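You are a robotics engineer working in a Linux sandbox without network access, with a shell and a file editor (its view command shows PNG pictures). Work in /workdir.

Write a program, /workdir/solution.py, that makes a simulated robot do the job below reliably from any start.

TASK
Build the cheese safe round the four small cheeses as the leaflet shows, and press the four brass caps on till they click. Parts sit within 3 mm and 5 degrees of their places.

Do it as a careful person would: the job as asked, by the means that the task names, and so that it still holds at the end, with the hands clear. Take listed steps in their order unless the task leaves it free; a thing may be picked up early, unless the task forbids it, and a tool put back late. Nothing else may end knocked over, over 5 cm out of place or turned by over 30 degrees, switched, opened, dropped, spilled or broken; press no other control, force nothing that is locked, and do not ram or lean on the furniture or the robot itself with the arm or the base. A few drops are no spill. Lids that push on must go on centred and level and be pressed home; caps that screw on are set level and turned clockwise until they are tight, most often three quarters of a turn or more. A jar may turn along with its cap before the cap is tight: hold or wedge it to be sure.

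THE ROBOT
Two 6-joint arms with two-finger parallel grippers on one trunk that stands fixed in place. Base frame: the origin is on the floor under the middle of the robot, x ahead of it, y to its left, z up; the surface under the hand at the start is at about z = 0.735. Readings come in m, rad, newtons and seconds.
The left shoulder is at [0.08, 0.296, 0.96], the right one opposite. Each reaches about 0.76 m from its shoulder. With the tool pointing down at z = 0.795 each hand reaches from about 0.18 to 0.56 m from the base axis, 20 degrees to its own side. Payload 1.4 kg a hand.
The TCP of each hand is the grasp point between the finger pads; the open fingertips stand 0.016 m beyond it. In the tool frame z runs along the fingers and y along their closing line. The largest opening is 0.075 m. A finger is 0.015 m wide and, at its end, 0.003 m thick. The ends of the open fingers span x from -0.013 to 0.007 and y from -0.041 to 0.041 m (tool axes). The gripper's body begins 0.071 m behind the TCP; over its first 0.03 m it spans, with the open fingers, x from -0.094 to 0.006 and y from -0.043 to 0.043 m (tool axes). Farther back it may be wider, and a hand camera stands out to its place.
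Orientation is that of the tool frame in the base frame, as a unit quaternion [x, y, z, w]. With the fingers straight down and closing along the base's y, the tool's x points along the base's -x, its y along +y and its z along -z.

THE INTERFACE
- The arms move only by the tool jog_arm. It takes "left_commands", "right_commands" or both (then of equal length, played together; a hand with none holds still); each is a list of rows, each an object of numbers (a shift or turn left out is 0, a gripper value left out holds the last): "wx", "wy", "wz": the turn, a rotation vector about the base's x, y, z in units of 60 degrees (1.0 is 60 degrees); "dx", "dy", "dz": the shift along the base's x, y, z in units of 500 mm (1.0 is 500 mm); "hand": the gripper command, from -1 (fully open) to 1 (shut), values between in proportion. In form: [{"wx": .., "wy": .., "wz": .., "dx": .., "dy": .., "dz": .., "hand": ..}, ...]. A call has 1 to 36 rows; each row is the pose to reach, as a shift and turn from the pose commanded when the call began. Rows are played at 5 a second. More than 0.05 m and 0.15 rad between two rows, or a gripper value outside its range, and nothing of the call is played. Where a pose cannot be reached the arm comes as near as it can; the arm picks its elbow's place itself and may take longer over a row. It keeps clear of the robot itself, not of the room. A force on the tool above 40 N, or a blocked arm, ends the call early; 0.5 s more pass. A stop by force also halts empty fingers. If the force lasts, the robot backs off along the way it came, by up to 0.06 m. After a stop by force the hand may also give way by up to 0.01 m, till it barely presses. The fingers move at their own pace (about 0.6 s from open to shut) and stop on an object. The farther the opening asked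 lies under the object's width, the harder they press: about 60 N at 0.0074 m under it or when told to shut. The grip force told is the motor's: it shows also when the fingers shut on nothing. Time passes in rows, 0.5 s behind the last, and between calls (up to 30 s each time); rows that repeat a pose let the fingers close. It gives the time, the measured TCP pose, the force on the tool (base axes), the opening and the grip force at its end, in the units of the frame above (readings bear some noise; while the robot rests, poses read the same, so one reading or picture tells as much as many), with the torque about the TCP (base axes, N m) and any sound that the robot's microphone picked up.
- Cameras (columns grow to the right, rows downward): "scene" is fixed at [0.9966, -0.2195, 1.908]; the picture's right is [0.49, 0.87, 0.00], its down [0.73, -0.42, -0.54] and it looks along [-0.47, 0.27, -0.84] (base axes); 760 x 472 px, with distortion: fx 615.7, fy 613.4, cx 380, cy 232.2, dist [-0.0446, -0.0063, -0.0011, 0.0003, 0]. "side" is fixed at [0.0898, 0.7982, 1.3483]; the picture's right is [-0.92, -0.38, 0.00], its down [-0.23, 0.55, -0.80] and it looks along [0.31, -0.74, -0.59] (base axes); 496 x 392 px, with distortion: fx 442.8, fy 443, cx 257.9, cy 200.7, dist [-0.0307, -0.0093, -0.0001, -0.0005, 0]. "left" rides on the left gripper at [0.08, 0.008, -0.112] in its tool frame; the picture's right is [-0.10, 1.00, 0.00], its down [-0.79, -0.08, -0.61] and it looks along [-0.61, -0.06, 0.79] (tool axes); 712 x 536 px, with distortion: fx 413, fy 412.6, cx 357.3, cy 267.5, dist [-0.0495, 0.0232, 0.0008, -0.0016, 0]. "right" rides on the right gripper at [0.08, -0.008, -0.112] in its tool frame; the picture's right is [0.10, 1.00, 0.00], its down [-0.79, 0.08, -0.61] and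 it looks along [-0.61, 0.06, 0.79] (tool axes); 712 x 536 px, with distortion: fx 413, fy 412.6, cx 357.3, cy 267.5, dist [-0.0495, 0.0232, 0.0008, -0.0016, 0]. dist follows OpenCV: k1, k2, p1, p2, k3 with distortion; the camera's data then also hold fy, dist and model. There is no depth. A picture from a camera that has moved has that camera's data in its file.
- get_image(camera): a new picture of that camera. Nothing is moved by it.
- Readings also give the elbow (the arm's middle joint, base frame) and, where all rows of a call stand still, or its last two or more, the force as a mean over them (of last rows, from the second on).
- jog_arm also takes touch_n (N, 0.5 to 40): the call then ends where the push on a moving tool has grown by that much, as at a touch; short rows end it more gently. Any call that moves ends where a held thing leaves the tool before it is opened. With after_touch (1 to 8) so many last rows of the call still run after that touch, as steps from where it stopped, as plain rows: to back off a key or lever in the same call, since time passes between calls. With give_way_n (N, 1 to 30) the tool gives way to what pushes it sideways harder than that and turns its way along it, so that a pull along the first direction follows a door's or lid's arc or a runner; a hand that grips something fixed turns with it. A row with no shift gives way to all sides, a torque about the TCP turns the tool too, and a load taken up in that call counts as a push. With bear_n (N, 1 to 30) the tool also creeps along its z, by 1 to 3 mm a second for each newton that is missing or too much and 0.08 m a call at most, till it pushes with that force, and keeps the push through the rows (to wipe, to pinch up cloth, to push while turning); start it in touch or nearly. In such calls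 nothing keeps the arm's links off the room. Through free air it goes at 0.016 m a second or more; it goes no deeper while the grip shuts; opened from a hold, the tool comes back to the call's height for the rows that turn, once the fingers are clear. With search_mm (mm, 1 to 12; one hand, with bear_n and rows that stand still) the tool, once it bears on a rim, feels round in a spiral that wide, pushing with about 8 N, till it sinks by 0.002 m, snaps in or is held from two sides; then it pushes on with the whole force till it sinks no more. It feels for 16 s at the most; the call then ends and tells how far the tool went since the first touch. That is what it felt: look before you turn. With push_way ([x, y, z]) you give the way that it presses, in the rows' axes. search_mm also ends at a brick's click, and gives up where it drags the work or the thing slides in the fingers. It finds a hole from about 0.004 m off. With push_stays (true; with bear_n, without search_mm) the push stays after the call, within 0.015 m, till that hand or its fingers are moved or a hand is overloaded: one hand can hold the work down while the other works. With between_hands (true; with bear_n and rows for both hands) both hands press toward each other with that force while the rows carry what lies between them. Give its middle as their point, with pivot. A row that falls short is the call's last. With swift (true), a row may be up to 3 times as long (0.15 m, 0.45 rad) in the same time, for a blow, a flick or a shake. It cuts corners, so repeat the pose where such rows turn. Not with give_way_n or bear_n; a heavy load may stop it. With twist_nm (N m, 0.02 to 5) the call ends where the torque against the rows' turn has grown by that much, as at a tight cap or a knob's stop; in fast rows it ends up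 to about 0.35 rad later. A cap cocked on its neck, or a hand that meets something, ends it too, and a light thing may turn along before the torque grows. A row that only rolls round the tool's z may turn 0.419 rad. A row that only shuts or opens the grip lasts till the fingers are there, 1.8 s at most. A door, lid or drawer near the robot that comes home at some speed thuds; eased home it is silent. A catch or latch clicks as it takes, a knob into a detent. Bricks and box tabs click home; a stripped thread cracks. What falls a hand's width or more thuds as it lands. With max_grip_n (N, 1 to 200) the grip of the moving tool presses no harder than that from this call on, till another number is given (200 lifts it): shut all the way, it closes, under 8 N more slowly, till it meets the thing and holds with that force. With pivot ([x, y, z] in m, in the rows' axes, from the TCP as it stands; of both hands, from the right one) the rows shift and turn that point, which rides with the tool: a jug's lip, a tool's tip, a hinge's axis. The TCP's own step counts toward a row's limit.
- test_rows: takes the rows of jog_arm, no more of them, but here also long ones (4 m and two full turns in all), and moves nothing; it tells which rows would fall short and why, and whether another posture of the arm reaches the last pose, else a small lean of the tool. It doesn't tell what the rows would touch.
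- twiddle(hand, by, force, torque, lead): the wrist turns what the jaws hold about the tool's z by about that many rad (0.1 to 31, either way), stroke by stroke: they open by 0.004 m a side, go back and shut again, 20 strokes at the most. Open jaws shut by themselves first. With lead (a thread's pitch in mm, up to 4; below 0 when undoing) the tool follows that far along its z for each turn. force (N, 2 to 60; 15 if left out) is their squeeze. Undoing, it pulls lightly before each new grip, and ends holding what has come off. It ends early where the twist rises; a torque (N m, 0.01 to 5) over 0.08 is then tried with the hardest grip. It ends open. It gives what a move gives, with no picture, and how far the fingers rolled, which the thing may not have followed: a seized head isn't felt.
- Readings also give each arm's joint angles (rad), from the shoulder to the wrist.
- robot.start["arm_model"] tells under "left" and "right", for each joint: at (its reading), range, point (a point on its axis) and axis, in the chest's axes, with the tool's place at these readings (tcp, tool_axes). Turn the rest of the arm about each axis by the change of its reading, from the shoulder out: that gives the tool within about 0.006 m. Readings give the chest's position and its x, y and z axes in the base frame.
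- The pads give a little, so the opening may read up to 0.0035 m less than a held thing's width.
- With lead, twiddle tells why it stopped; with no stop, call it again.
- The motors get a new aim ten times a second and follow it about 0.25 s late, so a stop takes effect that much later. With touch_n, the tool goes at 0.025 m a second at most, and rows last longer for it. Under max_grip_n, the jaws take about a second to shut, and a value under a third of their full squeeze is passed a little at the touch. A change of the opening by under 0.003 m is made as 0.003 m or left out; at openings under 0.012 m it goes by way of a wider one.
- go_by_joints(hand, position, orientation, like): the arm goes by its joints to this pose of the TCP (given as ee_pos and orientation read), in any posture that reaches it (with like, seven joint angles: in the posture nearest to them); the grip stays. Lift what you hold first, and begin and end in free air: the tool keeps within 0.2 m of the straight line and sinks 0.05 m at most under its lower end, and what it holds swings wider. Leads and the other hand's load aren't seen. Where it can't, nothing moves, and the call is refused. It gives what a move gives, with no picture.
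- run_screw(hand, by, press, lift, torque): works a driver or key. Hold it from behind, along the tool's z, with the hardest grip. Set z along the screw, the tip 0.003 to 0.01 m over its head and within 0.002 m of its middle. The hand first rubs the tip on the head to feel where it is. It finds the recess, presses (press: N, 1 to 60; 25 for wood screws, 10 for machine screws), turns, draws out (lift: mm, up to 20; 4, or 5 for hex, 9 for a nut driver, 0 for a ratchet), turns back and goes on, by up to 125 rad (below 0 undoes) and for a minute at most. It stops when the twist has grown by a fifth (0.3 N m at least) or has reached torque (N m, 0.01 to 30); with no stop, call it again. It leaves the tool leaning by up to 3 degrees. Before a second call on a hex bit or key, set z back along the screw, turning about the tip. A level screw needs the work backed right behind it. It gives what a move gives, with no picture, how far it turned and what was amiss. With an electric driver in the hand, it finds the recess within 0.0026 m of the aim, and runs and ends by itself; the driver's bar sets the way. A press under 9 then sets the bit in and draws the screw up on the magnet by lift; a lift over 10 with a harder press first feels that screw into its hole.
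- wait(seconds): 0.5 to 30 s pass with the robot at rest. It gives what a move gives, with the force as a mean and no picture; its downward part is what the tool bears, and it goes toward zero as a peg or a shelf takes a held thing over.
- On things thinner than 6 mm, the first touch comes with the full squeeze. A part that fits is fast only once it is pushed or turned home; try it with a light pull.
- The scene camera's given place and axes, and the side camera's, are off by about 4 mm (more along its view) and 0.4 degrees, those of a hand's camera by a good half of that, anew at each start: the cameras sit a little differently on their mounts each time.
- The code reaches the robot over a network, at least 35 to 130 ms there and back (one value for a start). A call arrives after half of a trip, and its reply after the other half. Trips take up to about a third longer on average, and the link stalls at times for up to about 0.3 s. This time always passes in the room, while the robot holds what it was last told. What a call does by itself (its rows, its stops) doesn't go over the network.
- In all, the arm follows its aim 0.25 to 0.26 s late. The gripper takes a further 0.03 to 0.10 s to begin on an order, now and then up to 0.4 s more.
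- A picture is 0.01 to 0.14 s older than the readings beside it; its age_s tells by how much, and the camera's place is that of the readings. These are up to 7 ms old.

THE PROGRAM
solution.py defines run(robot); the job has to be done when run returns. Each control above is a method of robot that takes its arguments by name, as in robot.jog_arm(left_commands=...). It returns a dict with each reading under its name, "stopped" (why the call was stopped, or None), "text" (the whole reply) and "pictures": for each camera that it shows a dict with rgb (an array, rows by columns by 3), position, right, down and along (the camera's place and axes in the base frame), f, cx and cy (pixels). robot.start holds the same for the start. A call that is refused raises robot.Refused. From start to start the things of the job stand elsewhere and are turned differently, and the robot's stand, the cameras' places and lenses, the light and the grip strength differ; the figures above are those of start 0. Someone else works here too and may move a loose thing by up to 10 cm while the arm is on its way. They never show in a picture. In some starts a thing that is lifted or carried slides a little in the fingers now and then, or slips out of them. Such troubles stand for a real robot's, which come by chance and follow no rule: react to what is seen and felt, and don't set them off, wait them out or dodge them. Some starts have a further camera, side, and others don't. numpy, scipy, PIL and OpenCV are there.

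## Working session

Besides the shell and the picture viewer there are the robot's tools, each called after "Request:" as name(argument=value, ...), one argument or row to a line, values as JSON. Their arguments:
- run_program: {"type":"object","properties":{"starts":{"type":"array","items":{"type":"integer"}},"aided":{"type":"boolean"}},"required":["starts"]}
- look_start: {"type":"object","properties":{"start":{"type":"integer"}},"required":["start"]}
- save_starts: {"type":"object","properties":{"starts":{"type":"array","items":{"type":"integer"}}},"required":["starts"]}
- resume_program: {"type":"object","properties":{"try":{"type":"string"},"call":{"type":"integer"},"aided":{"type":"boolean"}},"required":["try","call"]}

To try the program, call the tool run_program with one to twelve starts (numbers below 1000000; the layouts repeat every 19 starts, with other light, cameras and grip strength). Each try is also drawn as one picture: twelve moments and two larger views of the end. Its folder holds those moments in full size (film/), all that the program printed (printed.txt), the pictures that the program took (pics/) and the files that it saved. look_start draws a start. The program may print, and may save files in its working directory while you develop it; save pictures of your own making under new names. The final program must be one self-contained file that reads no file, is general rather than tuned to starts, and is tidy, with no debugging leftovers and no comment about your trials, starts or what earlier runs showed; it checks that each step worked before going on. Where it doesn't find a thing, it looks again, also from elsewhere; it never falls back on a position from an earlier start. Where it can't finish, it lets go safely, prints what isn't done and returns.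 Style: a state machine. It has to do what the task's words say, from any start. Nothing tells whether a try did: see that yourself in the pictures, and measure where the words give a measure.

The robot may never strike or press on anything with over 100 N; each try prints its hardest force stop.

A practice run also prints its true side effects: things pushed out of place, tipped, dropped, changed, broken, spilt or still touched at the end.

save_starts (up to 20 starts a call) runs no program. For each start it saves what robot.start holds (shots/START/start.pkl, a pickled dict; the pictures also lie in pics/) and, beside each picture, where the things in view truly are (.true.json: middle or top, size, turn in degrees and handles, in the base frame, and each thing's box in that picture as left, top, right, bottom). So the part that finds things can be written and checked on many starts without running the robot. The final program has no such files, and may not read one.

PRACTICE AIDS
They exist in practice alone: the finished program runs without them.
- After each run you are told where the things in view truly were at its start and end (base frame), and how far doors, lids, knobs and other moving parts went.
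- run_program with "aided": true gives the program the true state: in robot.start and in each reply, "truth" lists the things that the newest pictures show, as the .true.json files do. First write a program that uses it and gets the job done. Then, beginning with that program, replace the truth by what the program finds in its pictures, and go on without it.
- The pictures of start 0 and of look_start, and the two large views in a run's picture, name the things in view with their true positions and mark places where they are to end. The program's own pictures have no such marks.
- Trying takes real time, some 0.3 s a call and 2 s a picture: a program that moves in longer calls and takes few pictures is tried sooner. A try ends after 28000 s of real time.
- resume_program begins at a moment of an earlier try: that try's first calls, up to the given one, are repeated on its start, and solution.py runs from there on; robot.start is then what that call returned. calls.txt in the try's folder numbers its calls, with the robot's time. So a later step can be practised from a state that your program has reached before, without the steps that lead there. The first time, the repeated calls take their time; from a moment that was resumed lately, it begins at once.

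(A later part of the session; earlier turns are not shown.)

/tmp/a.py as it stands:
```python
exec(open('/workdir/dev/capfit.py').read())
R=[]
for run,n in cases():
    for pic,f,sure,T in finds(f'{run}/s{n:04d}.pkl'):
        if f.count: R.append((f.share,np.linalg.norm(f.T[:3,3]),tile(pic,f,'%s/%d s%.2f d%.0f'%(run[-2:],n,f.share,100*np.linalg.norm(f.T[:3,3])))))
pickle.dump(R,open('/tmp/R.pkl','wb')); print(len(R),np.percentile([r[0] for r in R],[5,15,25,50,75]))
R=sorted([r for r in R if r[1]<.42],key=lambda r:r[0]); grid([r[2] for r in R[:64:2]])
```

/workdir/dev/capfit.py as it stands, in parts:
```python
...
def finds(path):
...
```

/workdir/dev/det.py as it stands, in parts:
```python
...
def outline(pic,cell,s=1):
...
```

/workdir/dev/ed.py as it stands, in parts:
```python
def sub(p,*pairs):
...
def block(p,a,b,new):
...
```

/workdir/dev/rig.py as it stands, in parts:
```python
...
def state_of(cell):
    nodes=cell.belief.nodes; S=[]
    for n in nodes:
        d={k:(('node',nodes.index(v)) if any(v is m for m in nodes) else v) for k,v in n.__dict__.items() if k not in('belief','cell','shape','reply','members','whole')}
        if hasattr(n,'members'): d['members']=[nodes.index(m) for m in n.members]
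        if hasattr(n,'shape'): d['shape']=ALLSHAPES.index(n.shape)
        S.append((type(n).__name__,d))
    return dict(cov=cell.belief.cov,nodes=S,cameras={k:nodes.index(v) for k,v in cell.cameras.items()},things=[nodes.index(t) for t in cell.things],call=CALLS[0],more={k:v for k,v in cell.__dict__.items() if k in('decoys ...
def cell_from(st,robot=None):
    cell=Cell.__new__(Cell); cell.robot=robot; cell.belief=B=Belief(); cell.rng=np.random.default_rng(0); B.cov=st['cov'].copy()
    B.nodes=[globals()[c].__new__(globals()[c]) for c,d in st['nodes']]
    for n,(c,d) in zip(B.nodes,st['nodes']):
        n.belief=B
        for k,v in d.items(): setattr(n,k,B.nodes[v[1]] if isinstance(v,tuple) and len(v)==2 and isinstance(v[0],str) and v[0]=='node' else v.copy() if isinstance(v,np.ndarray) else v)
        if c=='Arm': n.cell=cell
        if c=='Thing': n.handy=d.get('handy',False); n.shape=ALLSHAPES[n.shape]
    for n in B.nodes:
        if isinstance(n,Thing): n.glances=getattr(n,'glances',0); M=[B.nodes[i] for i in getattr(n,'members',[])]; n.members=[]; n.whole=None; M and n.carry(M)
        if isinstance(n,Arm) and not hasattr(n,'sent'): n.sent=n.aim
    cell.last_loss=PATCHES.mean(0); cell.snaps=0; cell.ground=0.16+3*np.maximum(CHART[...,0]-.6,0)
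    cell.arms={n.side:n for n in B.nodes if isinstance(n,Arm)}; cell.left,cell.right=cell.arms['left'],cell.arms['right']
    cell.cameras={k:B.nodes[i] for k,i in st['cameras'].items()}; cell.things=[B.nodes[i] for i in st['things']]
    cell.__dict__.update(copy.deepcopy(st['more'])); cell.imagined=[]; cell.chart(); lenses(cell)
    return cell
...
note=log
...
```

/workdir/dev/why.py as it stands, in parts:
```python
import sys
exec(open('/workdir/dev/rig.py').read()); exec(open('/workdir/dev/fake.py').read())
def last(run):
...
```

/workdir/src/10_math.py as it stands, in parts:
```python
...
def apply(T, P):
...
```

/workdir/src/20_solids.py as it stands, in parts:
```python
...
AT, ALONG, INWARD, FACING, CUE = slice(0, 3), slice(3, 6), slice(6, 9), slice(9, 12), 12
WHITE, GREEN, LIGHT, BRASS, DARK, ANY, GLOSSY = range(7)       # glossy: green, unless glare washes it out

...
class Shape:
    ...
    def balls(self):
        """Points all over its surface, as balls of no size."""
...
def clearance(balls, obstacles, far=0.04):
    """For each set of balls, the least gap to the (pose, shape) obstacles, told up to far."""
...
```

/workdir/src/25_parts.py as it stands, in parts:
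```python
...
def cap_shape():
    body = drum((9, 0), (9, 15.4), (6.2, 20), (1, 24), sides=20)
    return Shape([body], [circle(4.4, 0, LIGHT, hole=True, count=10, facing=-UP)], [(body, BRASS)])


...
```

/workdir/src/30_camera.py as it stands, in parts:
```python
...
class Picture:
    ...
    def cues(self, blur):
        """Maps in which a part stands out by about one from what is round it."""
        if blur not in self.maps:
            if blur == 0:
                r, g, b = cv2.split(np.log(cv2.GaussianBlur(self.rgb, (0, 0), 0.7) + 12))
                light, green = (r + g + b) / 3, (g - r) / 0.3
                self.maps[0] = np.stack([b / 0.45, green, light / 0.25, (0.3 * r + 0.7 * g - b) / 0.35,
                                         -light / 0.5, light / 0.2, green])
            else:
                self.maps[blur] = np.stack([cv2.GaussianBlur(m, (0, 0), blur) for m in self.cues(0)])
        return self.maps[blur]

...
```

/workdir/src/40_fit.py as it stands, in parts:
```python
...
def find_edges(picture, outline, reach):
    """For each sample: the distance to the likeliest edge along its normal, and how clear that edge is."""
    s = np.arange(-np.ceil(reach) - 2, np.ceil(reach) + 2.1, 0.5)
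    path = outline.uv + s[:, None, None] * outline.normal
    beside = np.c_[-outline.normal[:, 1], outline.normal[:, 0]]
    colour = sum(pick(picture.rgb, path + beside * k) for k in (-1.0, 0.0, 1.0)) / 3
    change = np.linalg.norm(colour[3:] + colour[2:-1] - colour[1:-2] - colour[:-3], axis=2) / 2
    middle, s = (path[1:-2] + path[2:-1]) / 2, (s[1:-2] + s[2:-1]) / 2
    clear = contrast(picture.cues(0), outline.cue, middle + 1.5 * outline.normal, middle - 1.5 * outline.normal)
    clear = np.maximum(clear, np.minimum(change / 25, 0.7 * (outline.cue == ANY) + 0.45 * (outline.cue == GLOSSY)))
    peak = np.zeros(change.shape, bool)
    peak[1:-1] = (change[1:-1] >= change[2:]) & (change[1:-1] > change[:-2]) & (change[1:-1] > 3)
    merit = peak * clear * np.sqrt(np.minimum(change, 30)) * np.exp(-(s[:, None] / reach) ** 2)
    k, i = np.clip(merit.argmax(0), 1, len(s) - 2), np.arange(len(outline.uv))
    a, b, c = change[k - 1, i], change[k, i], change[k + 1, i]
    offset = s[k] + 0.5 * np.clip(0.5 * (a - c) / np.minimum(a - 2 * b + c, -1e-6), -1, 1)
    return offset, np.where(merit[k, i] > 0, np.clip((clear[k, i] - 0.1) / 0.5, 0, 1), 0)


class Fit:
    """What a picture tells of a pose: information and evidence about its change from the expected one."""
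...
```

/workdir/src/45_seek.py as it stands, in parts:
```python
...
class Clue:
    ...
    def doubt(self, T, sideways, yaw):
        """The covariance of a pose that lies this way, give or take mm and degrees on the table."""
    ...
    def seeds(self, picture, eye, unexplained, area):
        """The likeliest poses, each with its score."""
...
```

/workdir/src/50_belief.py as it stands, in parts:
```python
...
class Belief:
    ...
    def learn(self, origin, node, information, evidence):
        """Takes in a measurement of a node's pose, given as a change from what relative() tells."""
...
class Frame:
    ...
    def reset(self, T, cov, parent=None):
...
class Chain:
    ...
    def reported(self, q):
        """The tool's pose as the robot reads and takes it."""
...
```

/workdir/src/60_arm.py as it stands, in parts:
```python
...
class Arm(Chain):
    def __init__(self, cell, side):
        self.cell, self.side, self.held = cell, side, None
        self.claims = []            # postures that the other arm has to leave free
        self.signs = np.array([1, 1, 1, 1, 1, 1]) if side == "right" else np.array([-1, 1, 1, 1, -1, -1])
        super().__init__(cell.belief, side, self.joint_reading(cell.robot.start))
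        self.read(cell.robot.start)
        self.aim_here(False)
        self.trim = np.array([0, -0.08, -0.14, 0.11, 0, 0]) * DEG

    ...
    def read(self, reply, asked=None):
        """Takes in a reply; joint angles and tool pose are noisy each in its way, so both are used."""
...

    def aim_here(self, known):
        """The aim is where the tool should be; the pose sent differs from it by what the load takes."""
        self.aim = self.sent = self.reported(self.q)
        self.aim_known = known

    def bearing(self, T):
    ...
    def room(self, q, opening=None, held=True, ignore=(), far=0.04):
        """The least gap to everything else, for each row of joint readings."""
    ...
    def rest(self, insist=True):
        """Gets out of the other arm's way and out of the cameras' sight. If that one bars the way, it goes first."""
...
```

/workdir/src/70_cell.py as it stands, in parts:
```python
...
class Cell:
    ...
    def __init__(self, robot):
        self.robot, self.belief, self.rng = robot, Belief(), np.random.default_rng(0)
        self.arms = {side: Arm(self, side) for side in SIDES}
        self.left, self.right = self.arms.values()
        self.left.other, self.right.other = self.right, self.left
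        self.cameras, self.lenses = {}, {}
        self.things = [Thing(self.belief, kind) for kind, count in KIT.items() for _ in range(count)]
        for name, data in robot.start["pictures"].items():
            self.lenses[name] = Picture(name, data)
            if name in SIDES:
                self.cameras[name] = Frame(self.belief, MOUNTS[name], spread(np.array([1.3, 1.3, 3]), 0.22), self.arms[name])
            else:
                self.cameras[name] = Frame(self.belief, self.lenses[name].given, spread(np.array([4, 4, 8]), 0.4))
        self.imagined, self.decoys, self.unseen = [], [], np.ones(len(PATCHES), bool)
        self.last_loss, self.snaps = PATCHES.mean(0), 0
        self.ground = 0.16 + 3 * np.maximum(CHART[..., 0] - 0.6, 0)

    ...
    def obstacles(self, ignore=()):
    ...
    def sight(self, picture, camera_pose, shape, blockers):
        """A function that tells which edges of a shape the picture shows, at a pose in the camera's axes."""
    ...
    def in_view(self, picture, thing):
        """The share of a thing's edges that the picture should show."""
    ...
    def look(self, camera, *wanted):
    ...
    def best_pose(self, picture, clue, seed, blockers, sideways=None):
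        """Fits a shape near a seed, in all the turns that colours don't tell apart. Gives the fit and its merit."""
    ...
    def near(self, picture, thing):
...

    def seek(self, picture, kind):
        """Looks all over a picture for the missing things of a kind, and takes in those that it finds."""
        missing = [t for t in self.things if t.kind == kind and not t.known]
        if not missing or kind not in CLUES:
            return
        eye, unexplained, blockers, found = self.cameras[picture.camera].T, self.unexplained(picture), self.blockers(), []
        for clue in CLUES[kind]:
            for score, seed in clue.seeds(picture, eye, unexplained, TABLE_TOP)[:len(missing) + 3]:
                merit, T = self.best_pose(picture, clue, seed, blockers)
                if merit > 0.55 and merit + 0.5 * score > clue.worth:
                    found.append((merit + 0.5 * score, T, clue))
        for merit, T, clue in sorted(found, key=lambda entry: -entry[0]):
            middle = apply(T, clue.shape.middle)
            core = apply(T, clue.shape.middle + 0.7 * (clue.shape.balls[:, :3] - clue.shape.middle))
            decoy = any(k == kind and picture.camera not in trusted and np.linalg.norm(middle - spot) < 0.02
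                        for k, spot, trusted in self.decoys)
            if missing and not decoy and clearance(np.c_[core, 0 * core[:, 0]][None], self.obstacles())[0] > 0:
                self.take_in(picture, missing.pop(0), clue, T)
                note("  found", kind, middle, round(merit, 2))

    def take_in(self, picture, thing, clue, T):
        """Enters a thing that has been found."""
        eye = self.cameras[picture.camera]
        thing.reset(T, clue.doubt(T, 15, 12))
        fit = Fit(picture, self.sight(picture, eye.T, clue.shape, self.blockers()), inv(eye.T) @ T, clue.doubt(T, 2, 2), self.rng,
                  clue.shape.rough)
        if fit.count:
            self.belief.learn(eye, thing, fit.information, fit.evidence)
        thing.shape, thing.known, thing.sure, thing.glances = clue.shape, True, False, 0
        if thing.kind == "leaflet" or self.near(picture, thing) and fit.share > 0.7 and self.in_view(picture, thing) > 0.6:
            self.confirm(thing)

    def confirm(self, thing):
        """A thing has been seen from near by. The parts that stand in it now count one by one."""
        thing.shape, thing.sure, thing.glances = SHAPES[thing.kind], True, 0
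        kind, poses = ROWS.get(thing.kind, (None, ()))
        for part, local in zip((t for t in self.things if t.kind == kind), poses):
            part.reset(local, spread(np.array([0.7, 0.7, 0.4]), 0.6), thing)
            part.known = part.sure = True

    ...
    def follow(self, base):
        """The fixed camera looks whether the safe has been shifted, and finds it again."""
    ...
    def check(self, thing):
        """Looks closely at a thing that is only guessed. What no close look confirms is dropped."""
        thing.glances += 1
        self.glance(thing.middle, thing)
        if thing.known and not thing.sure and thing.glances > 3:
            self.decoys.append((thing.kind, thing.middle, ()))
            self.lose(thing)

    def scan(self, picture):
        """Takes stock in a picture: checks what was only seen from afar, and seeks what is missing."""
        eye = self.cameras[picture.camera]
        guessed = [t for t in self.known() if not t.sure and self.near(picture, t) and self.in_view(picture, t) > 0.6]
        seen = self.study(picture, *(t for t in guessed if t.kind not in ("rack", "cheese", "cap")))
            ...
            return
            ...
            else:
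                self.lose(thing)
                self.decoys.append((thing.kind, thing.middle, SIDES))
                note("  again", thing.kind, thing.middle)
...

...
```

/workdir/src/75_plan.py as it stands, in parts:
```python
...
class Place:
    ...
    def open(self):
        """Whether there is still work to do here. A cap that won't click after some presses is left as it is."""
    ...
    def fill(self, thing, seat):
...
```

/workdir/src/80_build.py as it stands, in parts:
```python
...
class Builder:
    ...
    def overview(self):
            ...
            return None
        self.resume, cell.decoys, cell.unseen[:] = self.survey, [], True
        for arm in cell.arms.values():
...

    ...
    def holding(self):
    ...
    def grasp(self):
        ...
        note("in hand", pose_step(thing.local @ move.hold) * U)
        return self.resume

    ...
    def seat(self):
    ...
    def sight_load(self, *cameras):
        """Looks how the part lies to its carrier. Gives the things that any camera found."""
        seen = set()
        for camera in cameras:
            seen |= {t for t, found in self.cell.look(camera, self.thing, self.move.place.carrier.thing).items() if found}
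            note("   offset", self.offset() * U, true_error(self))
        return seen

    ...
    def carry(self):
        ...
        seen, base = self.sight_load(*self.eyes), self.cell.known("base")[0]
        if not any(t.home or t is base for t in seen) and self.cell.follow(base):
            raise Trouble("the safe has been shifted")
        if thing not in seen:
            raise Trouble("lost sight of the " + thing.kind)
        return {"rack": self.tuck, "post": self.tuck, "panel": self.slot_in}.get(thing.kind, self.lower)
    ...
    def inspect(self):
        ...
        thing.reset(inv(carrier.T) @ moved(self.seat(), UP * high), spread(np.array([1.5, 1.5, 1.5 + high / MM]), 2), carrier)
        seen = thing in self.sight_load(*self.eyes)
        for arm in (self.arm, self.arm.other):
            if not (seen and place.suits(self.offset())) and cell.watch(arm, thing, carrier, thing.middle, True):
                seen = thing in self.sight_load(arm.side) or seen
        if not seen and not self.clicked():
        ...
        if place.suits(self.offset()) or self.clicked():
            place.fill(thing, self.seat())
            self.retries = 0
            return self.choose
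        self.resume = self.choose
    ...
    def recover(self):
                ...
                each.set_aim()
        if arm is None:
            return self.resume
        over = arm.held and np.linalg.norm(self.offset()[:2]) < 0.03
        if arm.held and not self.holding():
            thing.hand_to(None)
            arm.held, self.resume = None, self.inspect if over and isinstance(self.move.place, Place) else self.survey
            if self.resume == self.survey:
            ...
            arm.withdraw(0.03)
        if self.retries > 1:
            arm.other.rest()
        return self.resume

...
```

View /workdir/v/a.png

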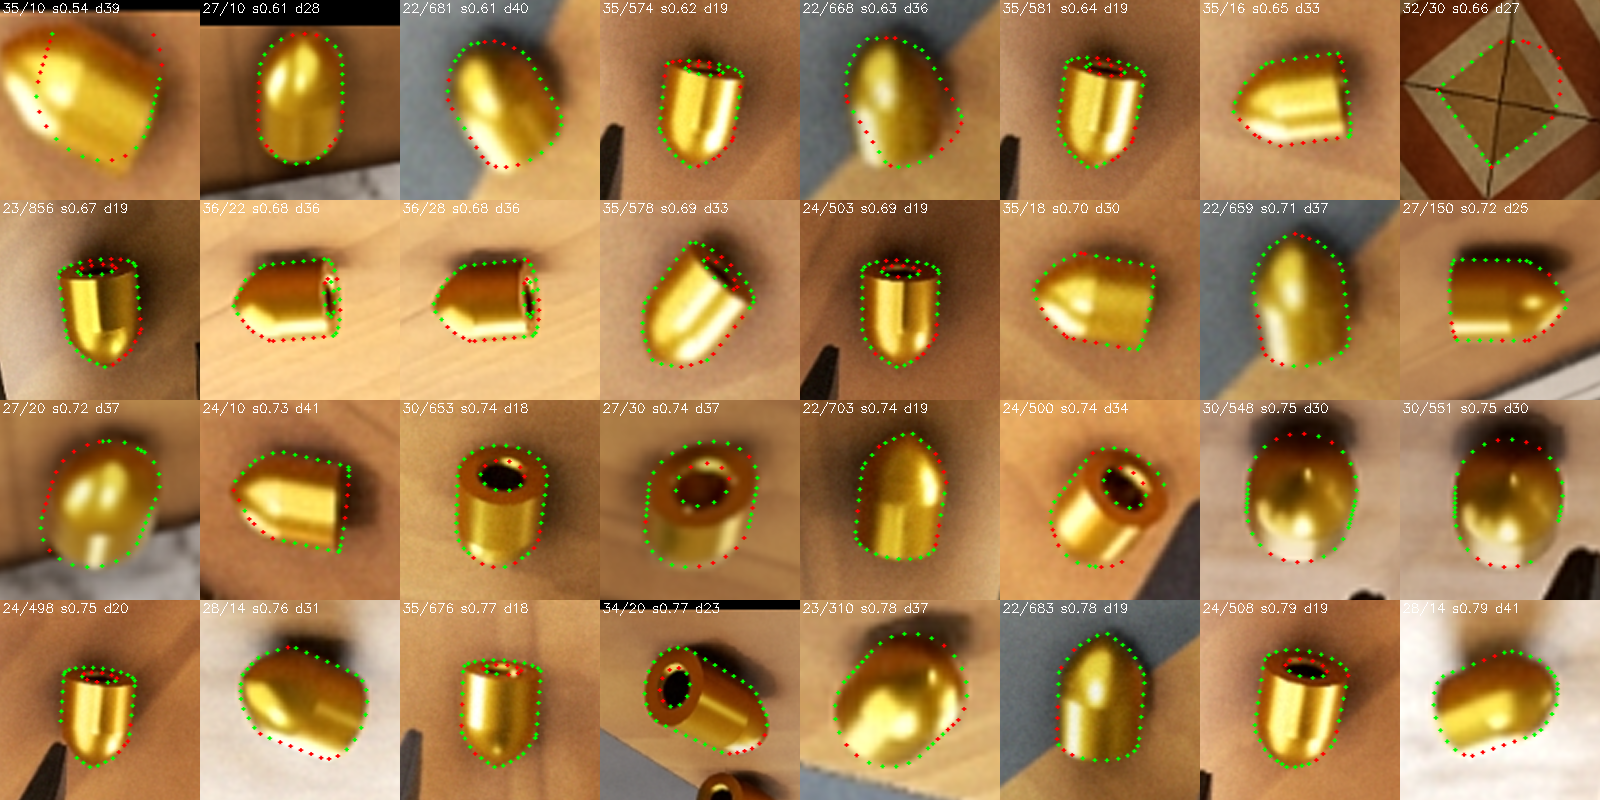

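```bash
cd /workdir; python3 - <<'E'
exec(open('/workdir/dev/ed.py').read())
sub('20_solids.py',("WHITE, GREEN, LIGHT, BRASS, DARK, ANY, GLOSSY = range(7)       # glossy: green, unless glare washes it out","WHITE, GREEN, LIGHT, BRASS, DARK, ANY, GLOSSY, SHINY = range(8)     # the last two: green and brass that glare may wash out"))
sub('30_camera.py',("""                light, green = (r + g + b) / 3, (g - r) / 0.3
                self.maps[0] = np.stack([b / 0.45, green, light / 0.25, (0.3 * r + 0.7 * g - b) / 0.35,
                                         -light / 0.5, light / 0.2, green])
""","""                light, green, brass = (r + g + b) / 3, (g - r) / 0.3, (0.3 * r + 0.7 * g - b) / 0.35
                self.maps[0] = np.stack([b / 0.45, green, light / 0.25, brass, -light / 0.5, light / 0.2, green, brass])
"""))
sub('40_fit.py',("0.45 * (outline.cue == GLOSSY)","0.45 * (outline.cue >= GLOSSY)"))
sub('25_parts.py',("count=10, facing=-UP)], [(body, BRASS)])","count=10, facing=-0.3 * UP)], [(body, SHINY)])"))
block('70_cell.py','    def seek(self','    def confirm(self','''    def seek(self, picture, kind):
        """Looks all over a picture for the missing things of a kind, and takes in those that it finds."""
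        missing = [t for t in self.things if t.kind == kind and not t.known]
        if not missing or kind not in CLUES:
            return
        eye, unexplained, blockers, found = self.cameras[picture.camera].T, self.unexplained(picture), self.blockers(), []
        for clue in CLUES[kind]:
            for score, seed in clue.seeds(picture, eye, unexplained, TABLE_TOP)[:len(missing) + 3]:
                merit, T = self.best_pose(picture, clue, seed, blockers)
                if merit > 0.55 and merit + 0.5 * score > clue.worth:
                    found.append((merit + 0.5 * score, T, clue))
        for merit, T, clue in sorted(found, key=lambda entry: -entry[0]):
            core = apply(T, clue.shape.middle + 0.7 * (clue.shape.balls[:, :3] - clue.shape.middle))
            decoy = self.guesses_at(kind, apply(T, clue.shape.middle), 0.02) > (5 if picture.camera in SIDES else 0)
            if missing and not decoy and clearance(np.c_[core, 0 * core[:, 0]][None], self.obstacles())[0] > 0:
                self.take_in(picture, missing.pop(0), clue, T)
                note("  found", kind, apply(T, clue.shape.middle), round(merit, 2))

    def guesses_at(self, kind, spot, within):
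        """How often a thing of this kind has been guessed at a spot, and dropped."""
        return sum(k == kind and np.linalg.norm(spot - other) < within for k, other in self.dropped)

    def take_in(self, picture, thing, clue, T):
        """Enters a thing that has been found. A cap is so small that it has to be found twice."""
        eye = self.cameras[picture.camera]
        thing.reset(T, clue.doubt(T, 15, 12))
        fit = Fit(picture, self.sight(picture, eye.T, clue.shape, self.blockers()), inv(eye.T) @ T, clue.doubt(T, 2, 2), self.rng,
                  clue.shape.rough)
        if fit.count:
            self.belief.learn(eye, thing, fit.information, fit.evidence)
        thing.shape, thing.known, thing.sure, thing.glances = clue.shape, True, False, 0
        plain = self.near(picture, thing) and fit.share > 0.7 and self.in_view(picture, thing) > 0.6
        if thing.kind == "leaflet" or plain and (thing.kind != "cap" or self.guesses_at("cap", thing.middle, 0.008)):
            self.confirm(thing)

''')
sub('70_cell.py',('''            self.decoys.append((thing.kind, thing.middle, ()))
''','''            self.dropped += [(thing.kind, thing.middle)] * 3
'''),('self.decoys.append((thing.kind, thing.middle, SIDES))','self.dropped.append((thing.kind, thing.middle))'),('self.imagined, self.decoys,','self.imagined, self.dropped,'))
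sub('80_build.py',('cell.decoys','cell.dropped'),
('''        place.fill(thing, self.seat())
            self.retries = 0
''','''        place.fill(thing, self.seat())
            self.retries, self.rounds, cell.dropped = 0, 1, []
'''),
('''        """Looks how the part lies to its carrier. Gives the things that any camera found."""
        seen = set()
        for camera in cameras:
            seen |= {t for t, found in self.cell.look(camera, self.thing, self.move.place.carrier.thing).items() if found}
''','''        """Looks how the part lies to its carrier. Tells for each thing in sight whether any camera found it."""
        seen = {}
        for camera in cameras:
            for thing, found in self.cell.look(camera, self.thing, self.move.place.carrier.thing).items():
                seen[thing] = found or seen.get(thing, False)
'''),
('''        if not any(t.home or t is base for t in seen) and self.cell.follow(base):
''','''        if not any(found for t, found in seen.items() if t.home or t is base) and self.cell.follow(base):
'''),
('''        if thing not in seen:
''','''        if not seen.get(thing, self.retries > 0 and self.holding()):
'''),
('''        seen = thing in self.sight_load(*self.eyes)
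''','''        seen = self.sight_load(*self.eyes).get(thing)
'''),('seen = thing in self.sight_load(arm.side) or seen','seen = self.sight_load(arm.side).get(thing) or seen'),
('''        if arm is None:
            return self.resume
        over =''','''        if arm is None:
            return self.resume
        with contextlib.suppress(Trouble):
            if self.retries > 1 or arm.room(arm.q[None])[0] < min(0.01, arm.room(arm.q[None], ignore=[arm.other])[0]):
                arm.other.rest(False)
        over ='''),
('''        if self.retries > 1:
            arm.other.rest()
        return self.resume''','''        return self.resume'''))
sub('60_arm.py',('''        self.aim_here(False)
        self.trim''','''        self.lose_aim()
        self.trim'''),('''    def aim_here(self, known):
        """The aim is where the tool should be; the pose sent differs from it by what the load takes."""
        self.aim = self.sent = self.reported(self.q)
        self.aim_known = known
''','''    def lose_aim(self):
        """The aim is where the tool should be, and the pose sent differs from it by what the load takes.
        At the start and after a stop, both are only guessed."""
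        self.aim = self.sent = self.reported(self.q)
        self.aim_known = False
'''),('''                self.aim_here(False)
                raise''','''                self.lose_aim()
                raise'''))
sub('/workdir/dev/rig.py',("if k in('decoys',","if k in('dropped',"),("cell.snaps=0;","cell.snaps=0; cell.dropped=[];"))
E
OMP_NUM_THREADS=1 python3 /tmp/a.py; grep -n "def lose" -A4 src/70_cell.py
```

```text
180 [0.71 0.79 0.82 0.92 0.97]
246:    def lose(self, thing):
247-        thing.known = thing.sure = thing.handy = False
248-        self.unseen[:], self.last_loss = True, thing.middle
249-
250-    def misplace(self, thing, origin):
```

View /workdir/v/a.png

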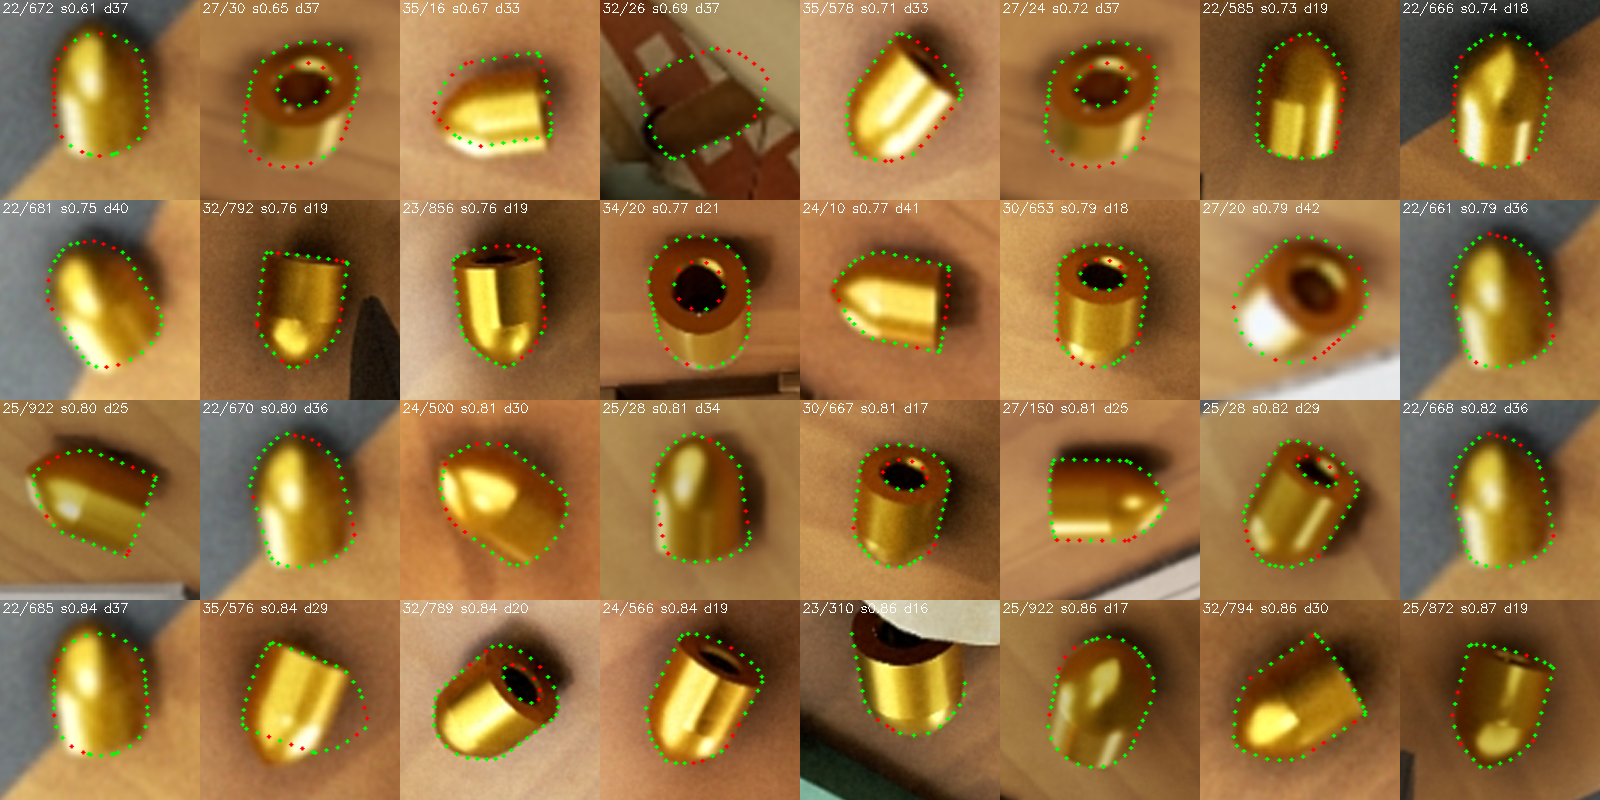

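```bash
cd /workdir && ls && wc -l src/* && cat dev/t.py && free -m
```

```text
dev
pics
runs
shots
solution.py
src
start0
v
    17 src/00_head.py
    99 src/10_math.py
   168 src/20_solids.py
   123 src/25_parts.py
    49 src/26_hand.py
    80 src/30_camera.py
   107 src/40_fit.py
    87 src/45_seek.py
   201 src/50_belief.py
   305 src/60_arm.py
   370 src/70_cell.py
   220 src/75_plan.py
   448 src/80_build.py
  2274 total
exec(open('/workdir/dev/rig.py').read()); exec(open('/workdir/dev/fake.py').read()); save=lambda *a,**k:0
n=int(sys.argv[1]); cell,F=staged(n); b=Builder(cell); b.steps=places(cell.known('base')[0]); b.yard=yard(*cell.known('base','roof','rack')); F.width=lambda k:b.how.width
for t in cell.known('cap'):
    if t.middle[1]>.45: t.known=False
import inspect
F.heard=lambda:'snap' if any(f.function=='clinch' and f.frame.f_locals.get('force')==22 for f in inspect.stack(0)) else None
Place.suits=lambda p,o:True
LOADS.update({k:0 for k in LOADS})
Cell.study=lambda cell,cam,*w:{t:True for t in w}
def scan(cell,pic):
    t=b.thing
    if not t.known and t.kind=='cap': t.local=pose(rz(heading(t.T[:3,2])),(*t.T[:2,3],TABLE))@LYING_CAP
    t.known=t.sure=True; cell.unseen[:]=False
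Cell.scan=scan
if len(sys.argv)<3: note=lambda *a:log(*a) if a[0]=='move' else 0; _l=log; log=lambda *a:0 if a[0]=='==' else _l(*a)
_path=Arm.path_to
def path_to(arm,goal,margin=.022):
    r=_path(arm,goal,margin)
    if not r: print('nopath',CALLS[0],arm.side,margin); pickle.dump(dict(state_of(cell),extra=dict(side=arm.side,goal=goal)),open('/tmp/noway%d.pkl'%n,'wb'))
    return r
Arm.path_to=path_to
t0=time.time(); drive(b,b.choose,most=4); print(time.time()-t0,F.rows,CALLS)
               total        used        free      shared  buff/cache   available
Mem:            3984         324        3715          13         137        3660
Swap:              0           0           0
```

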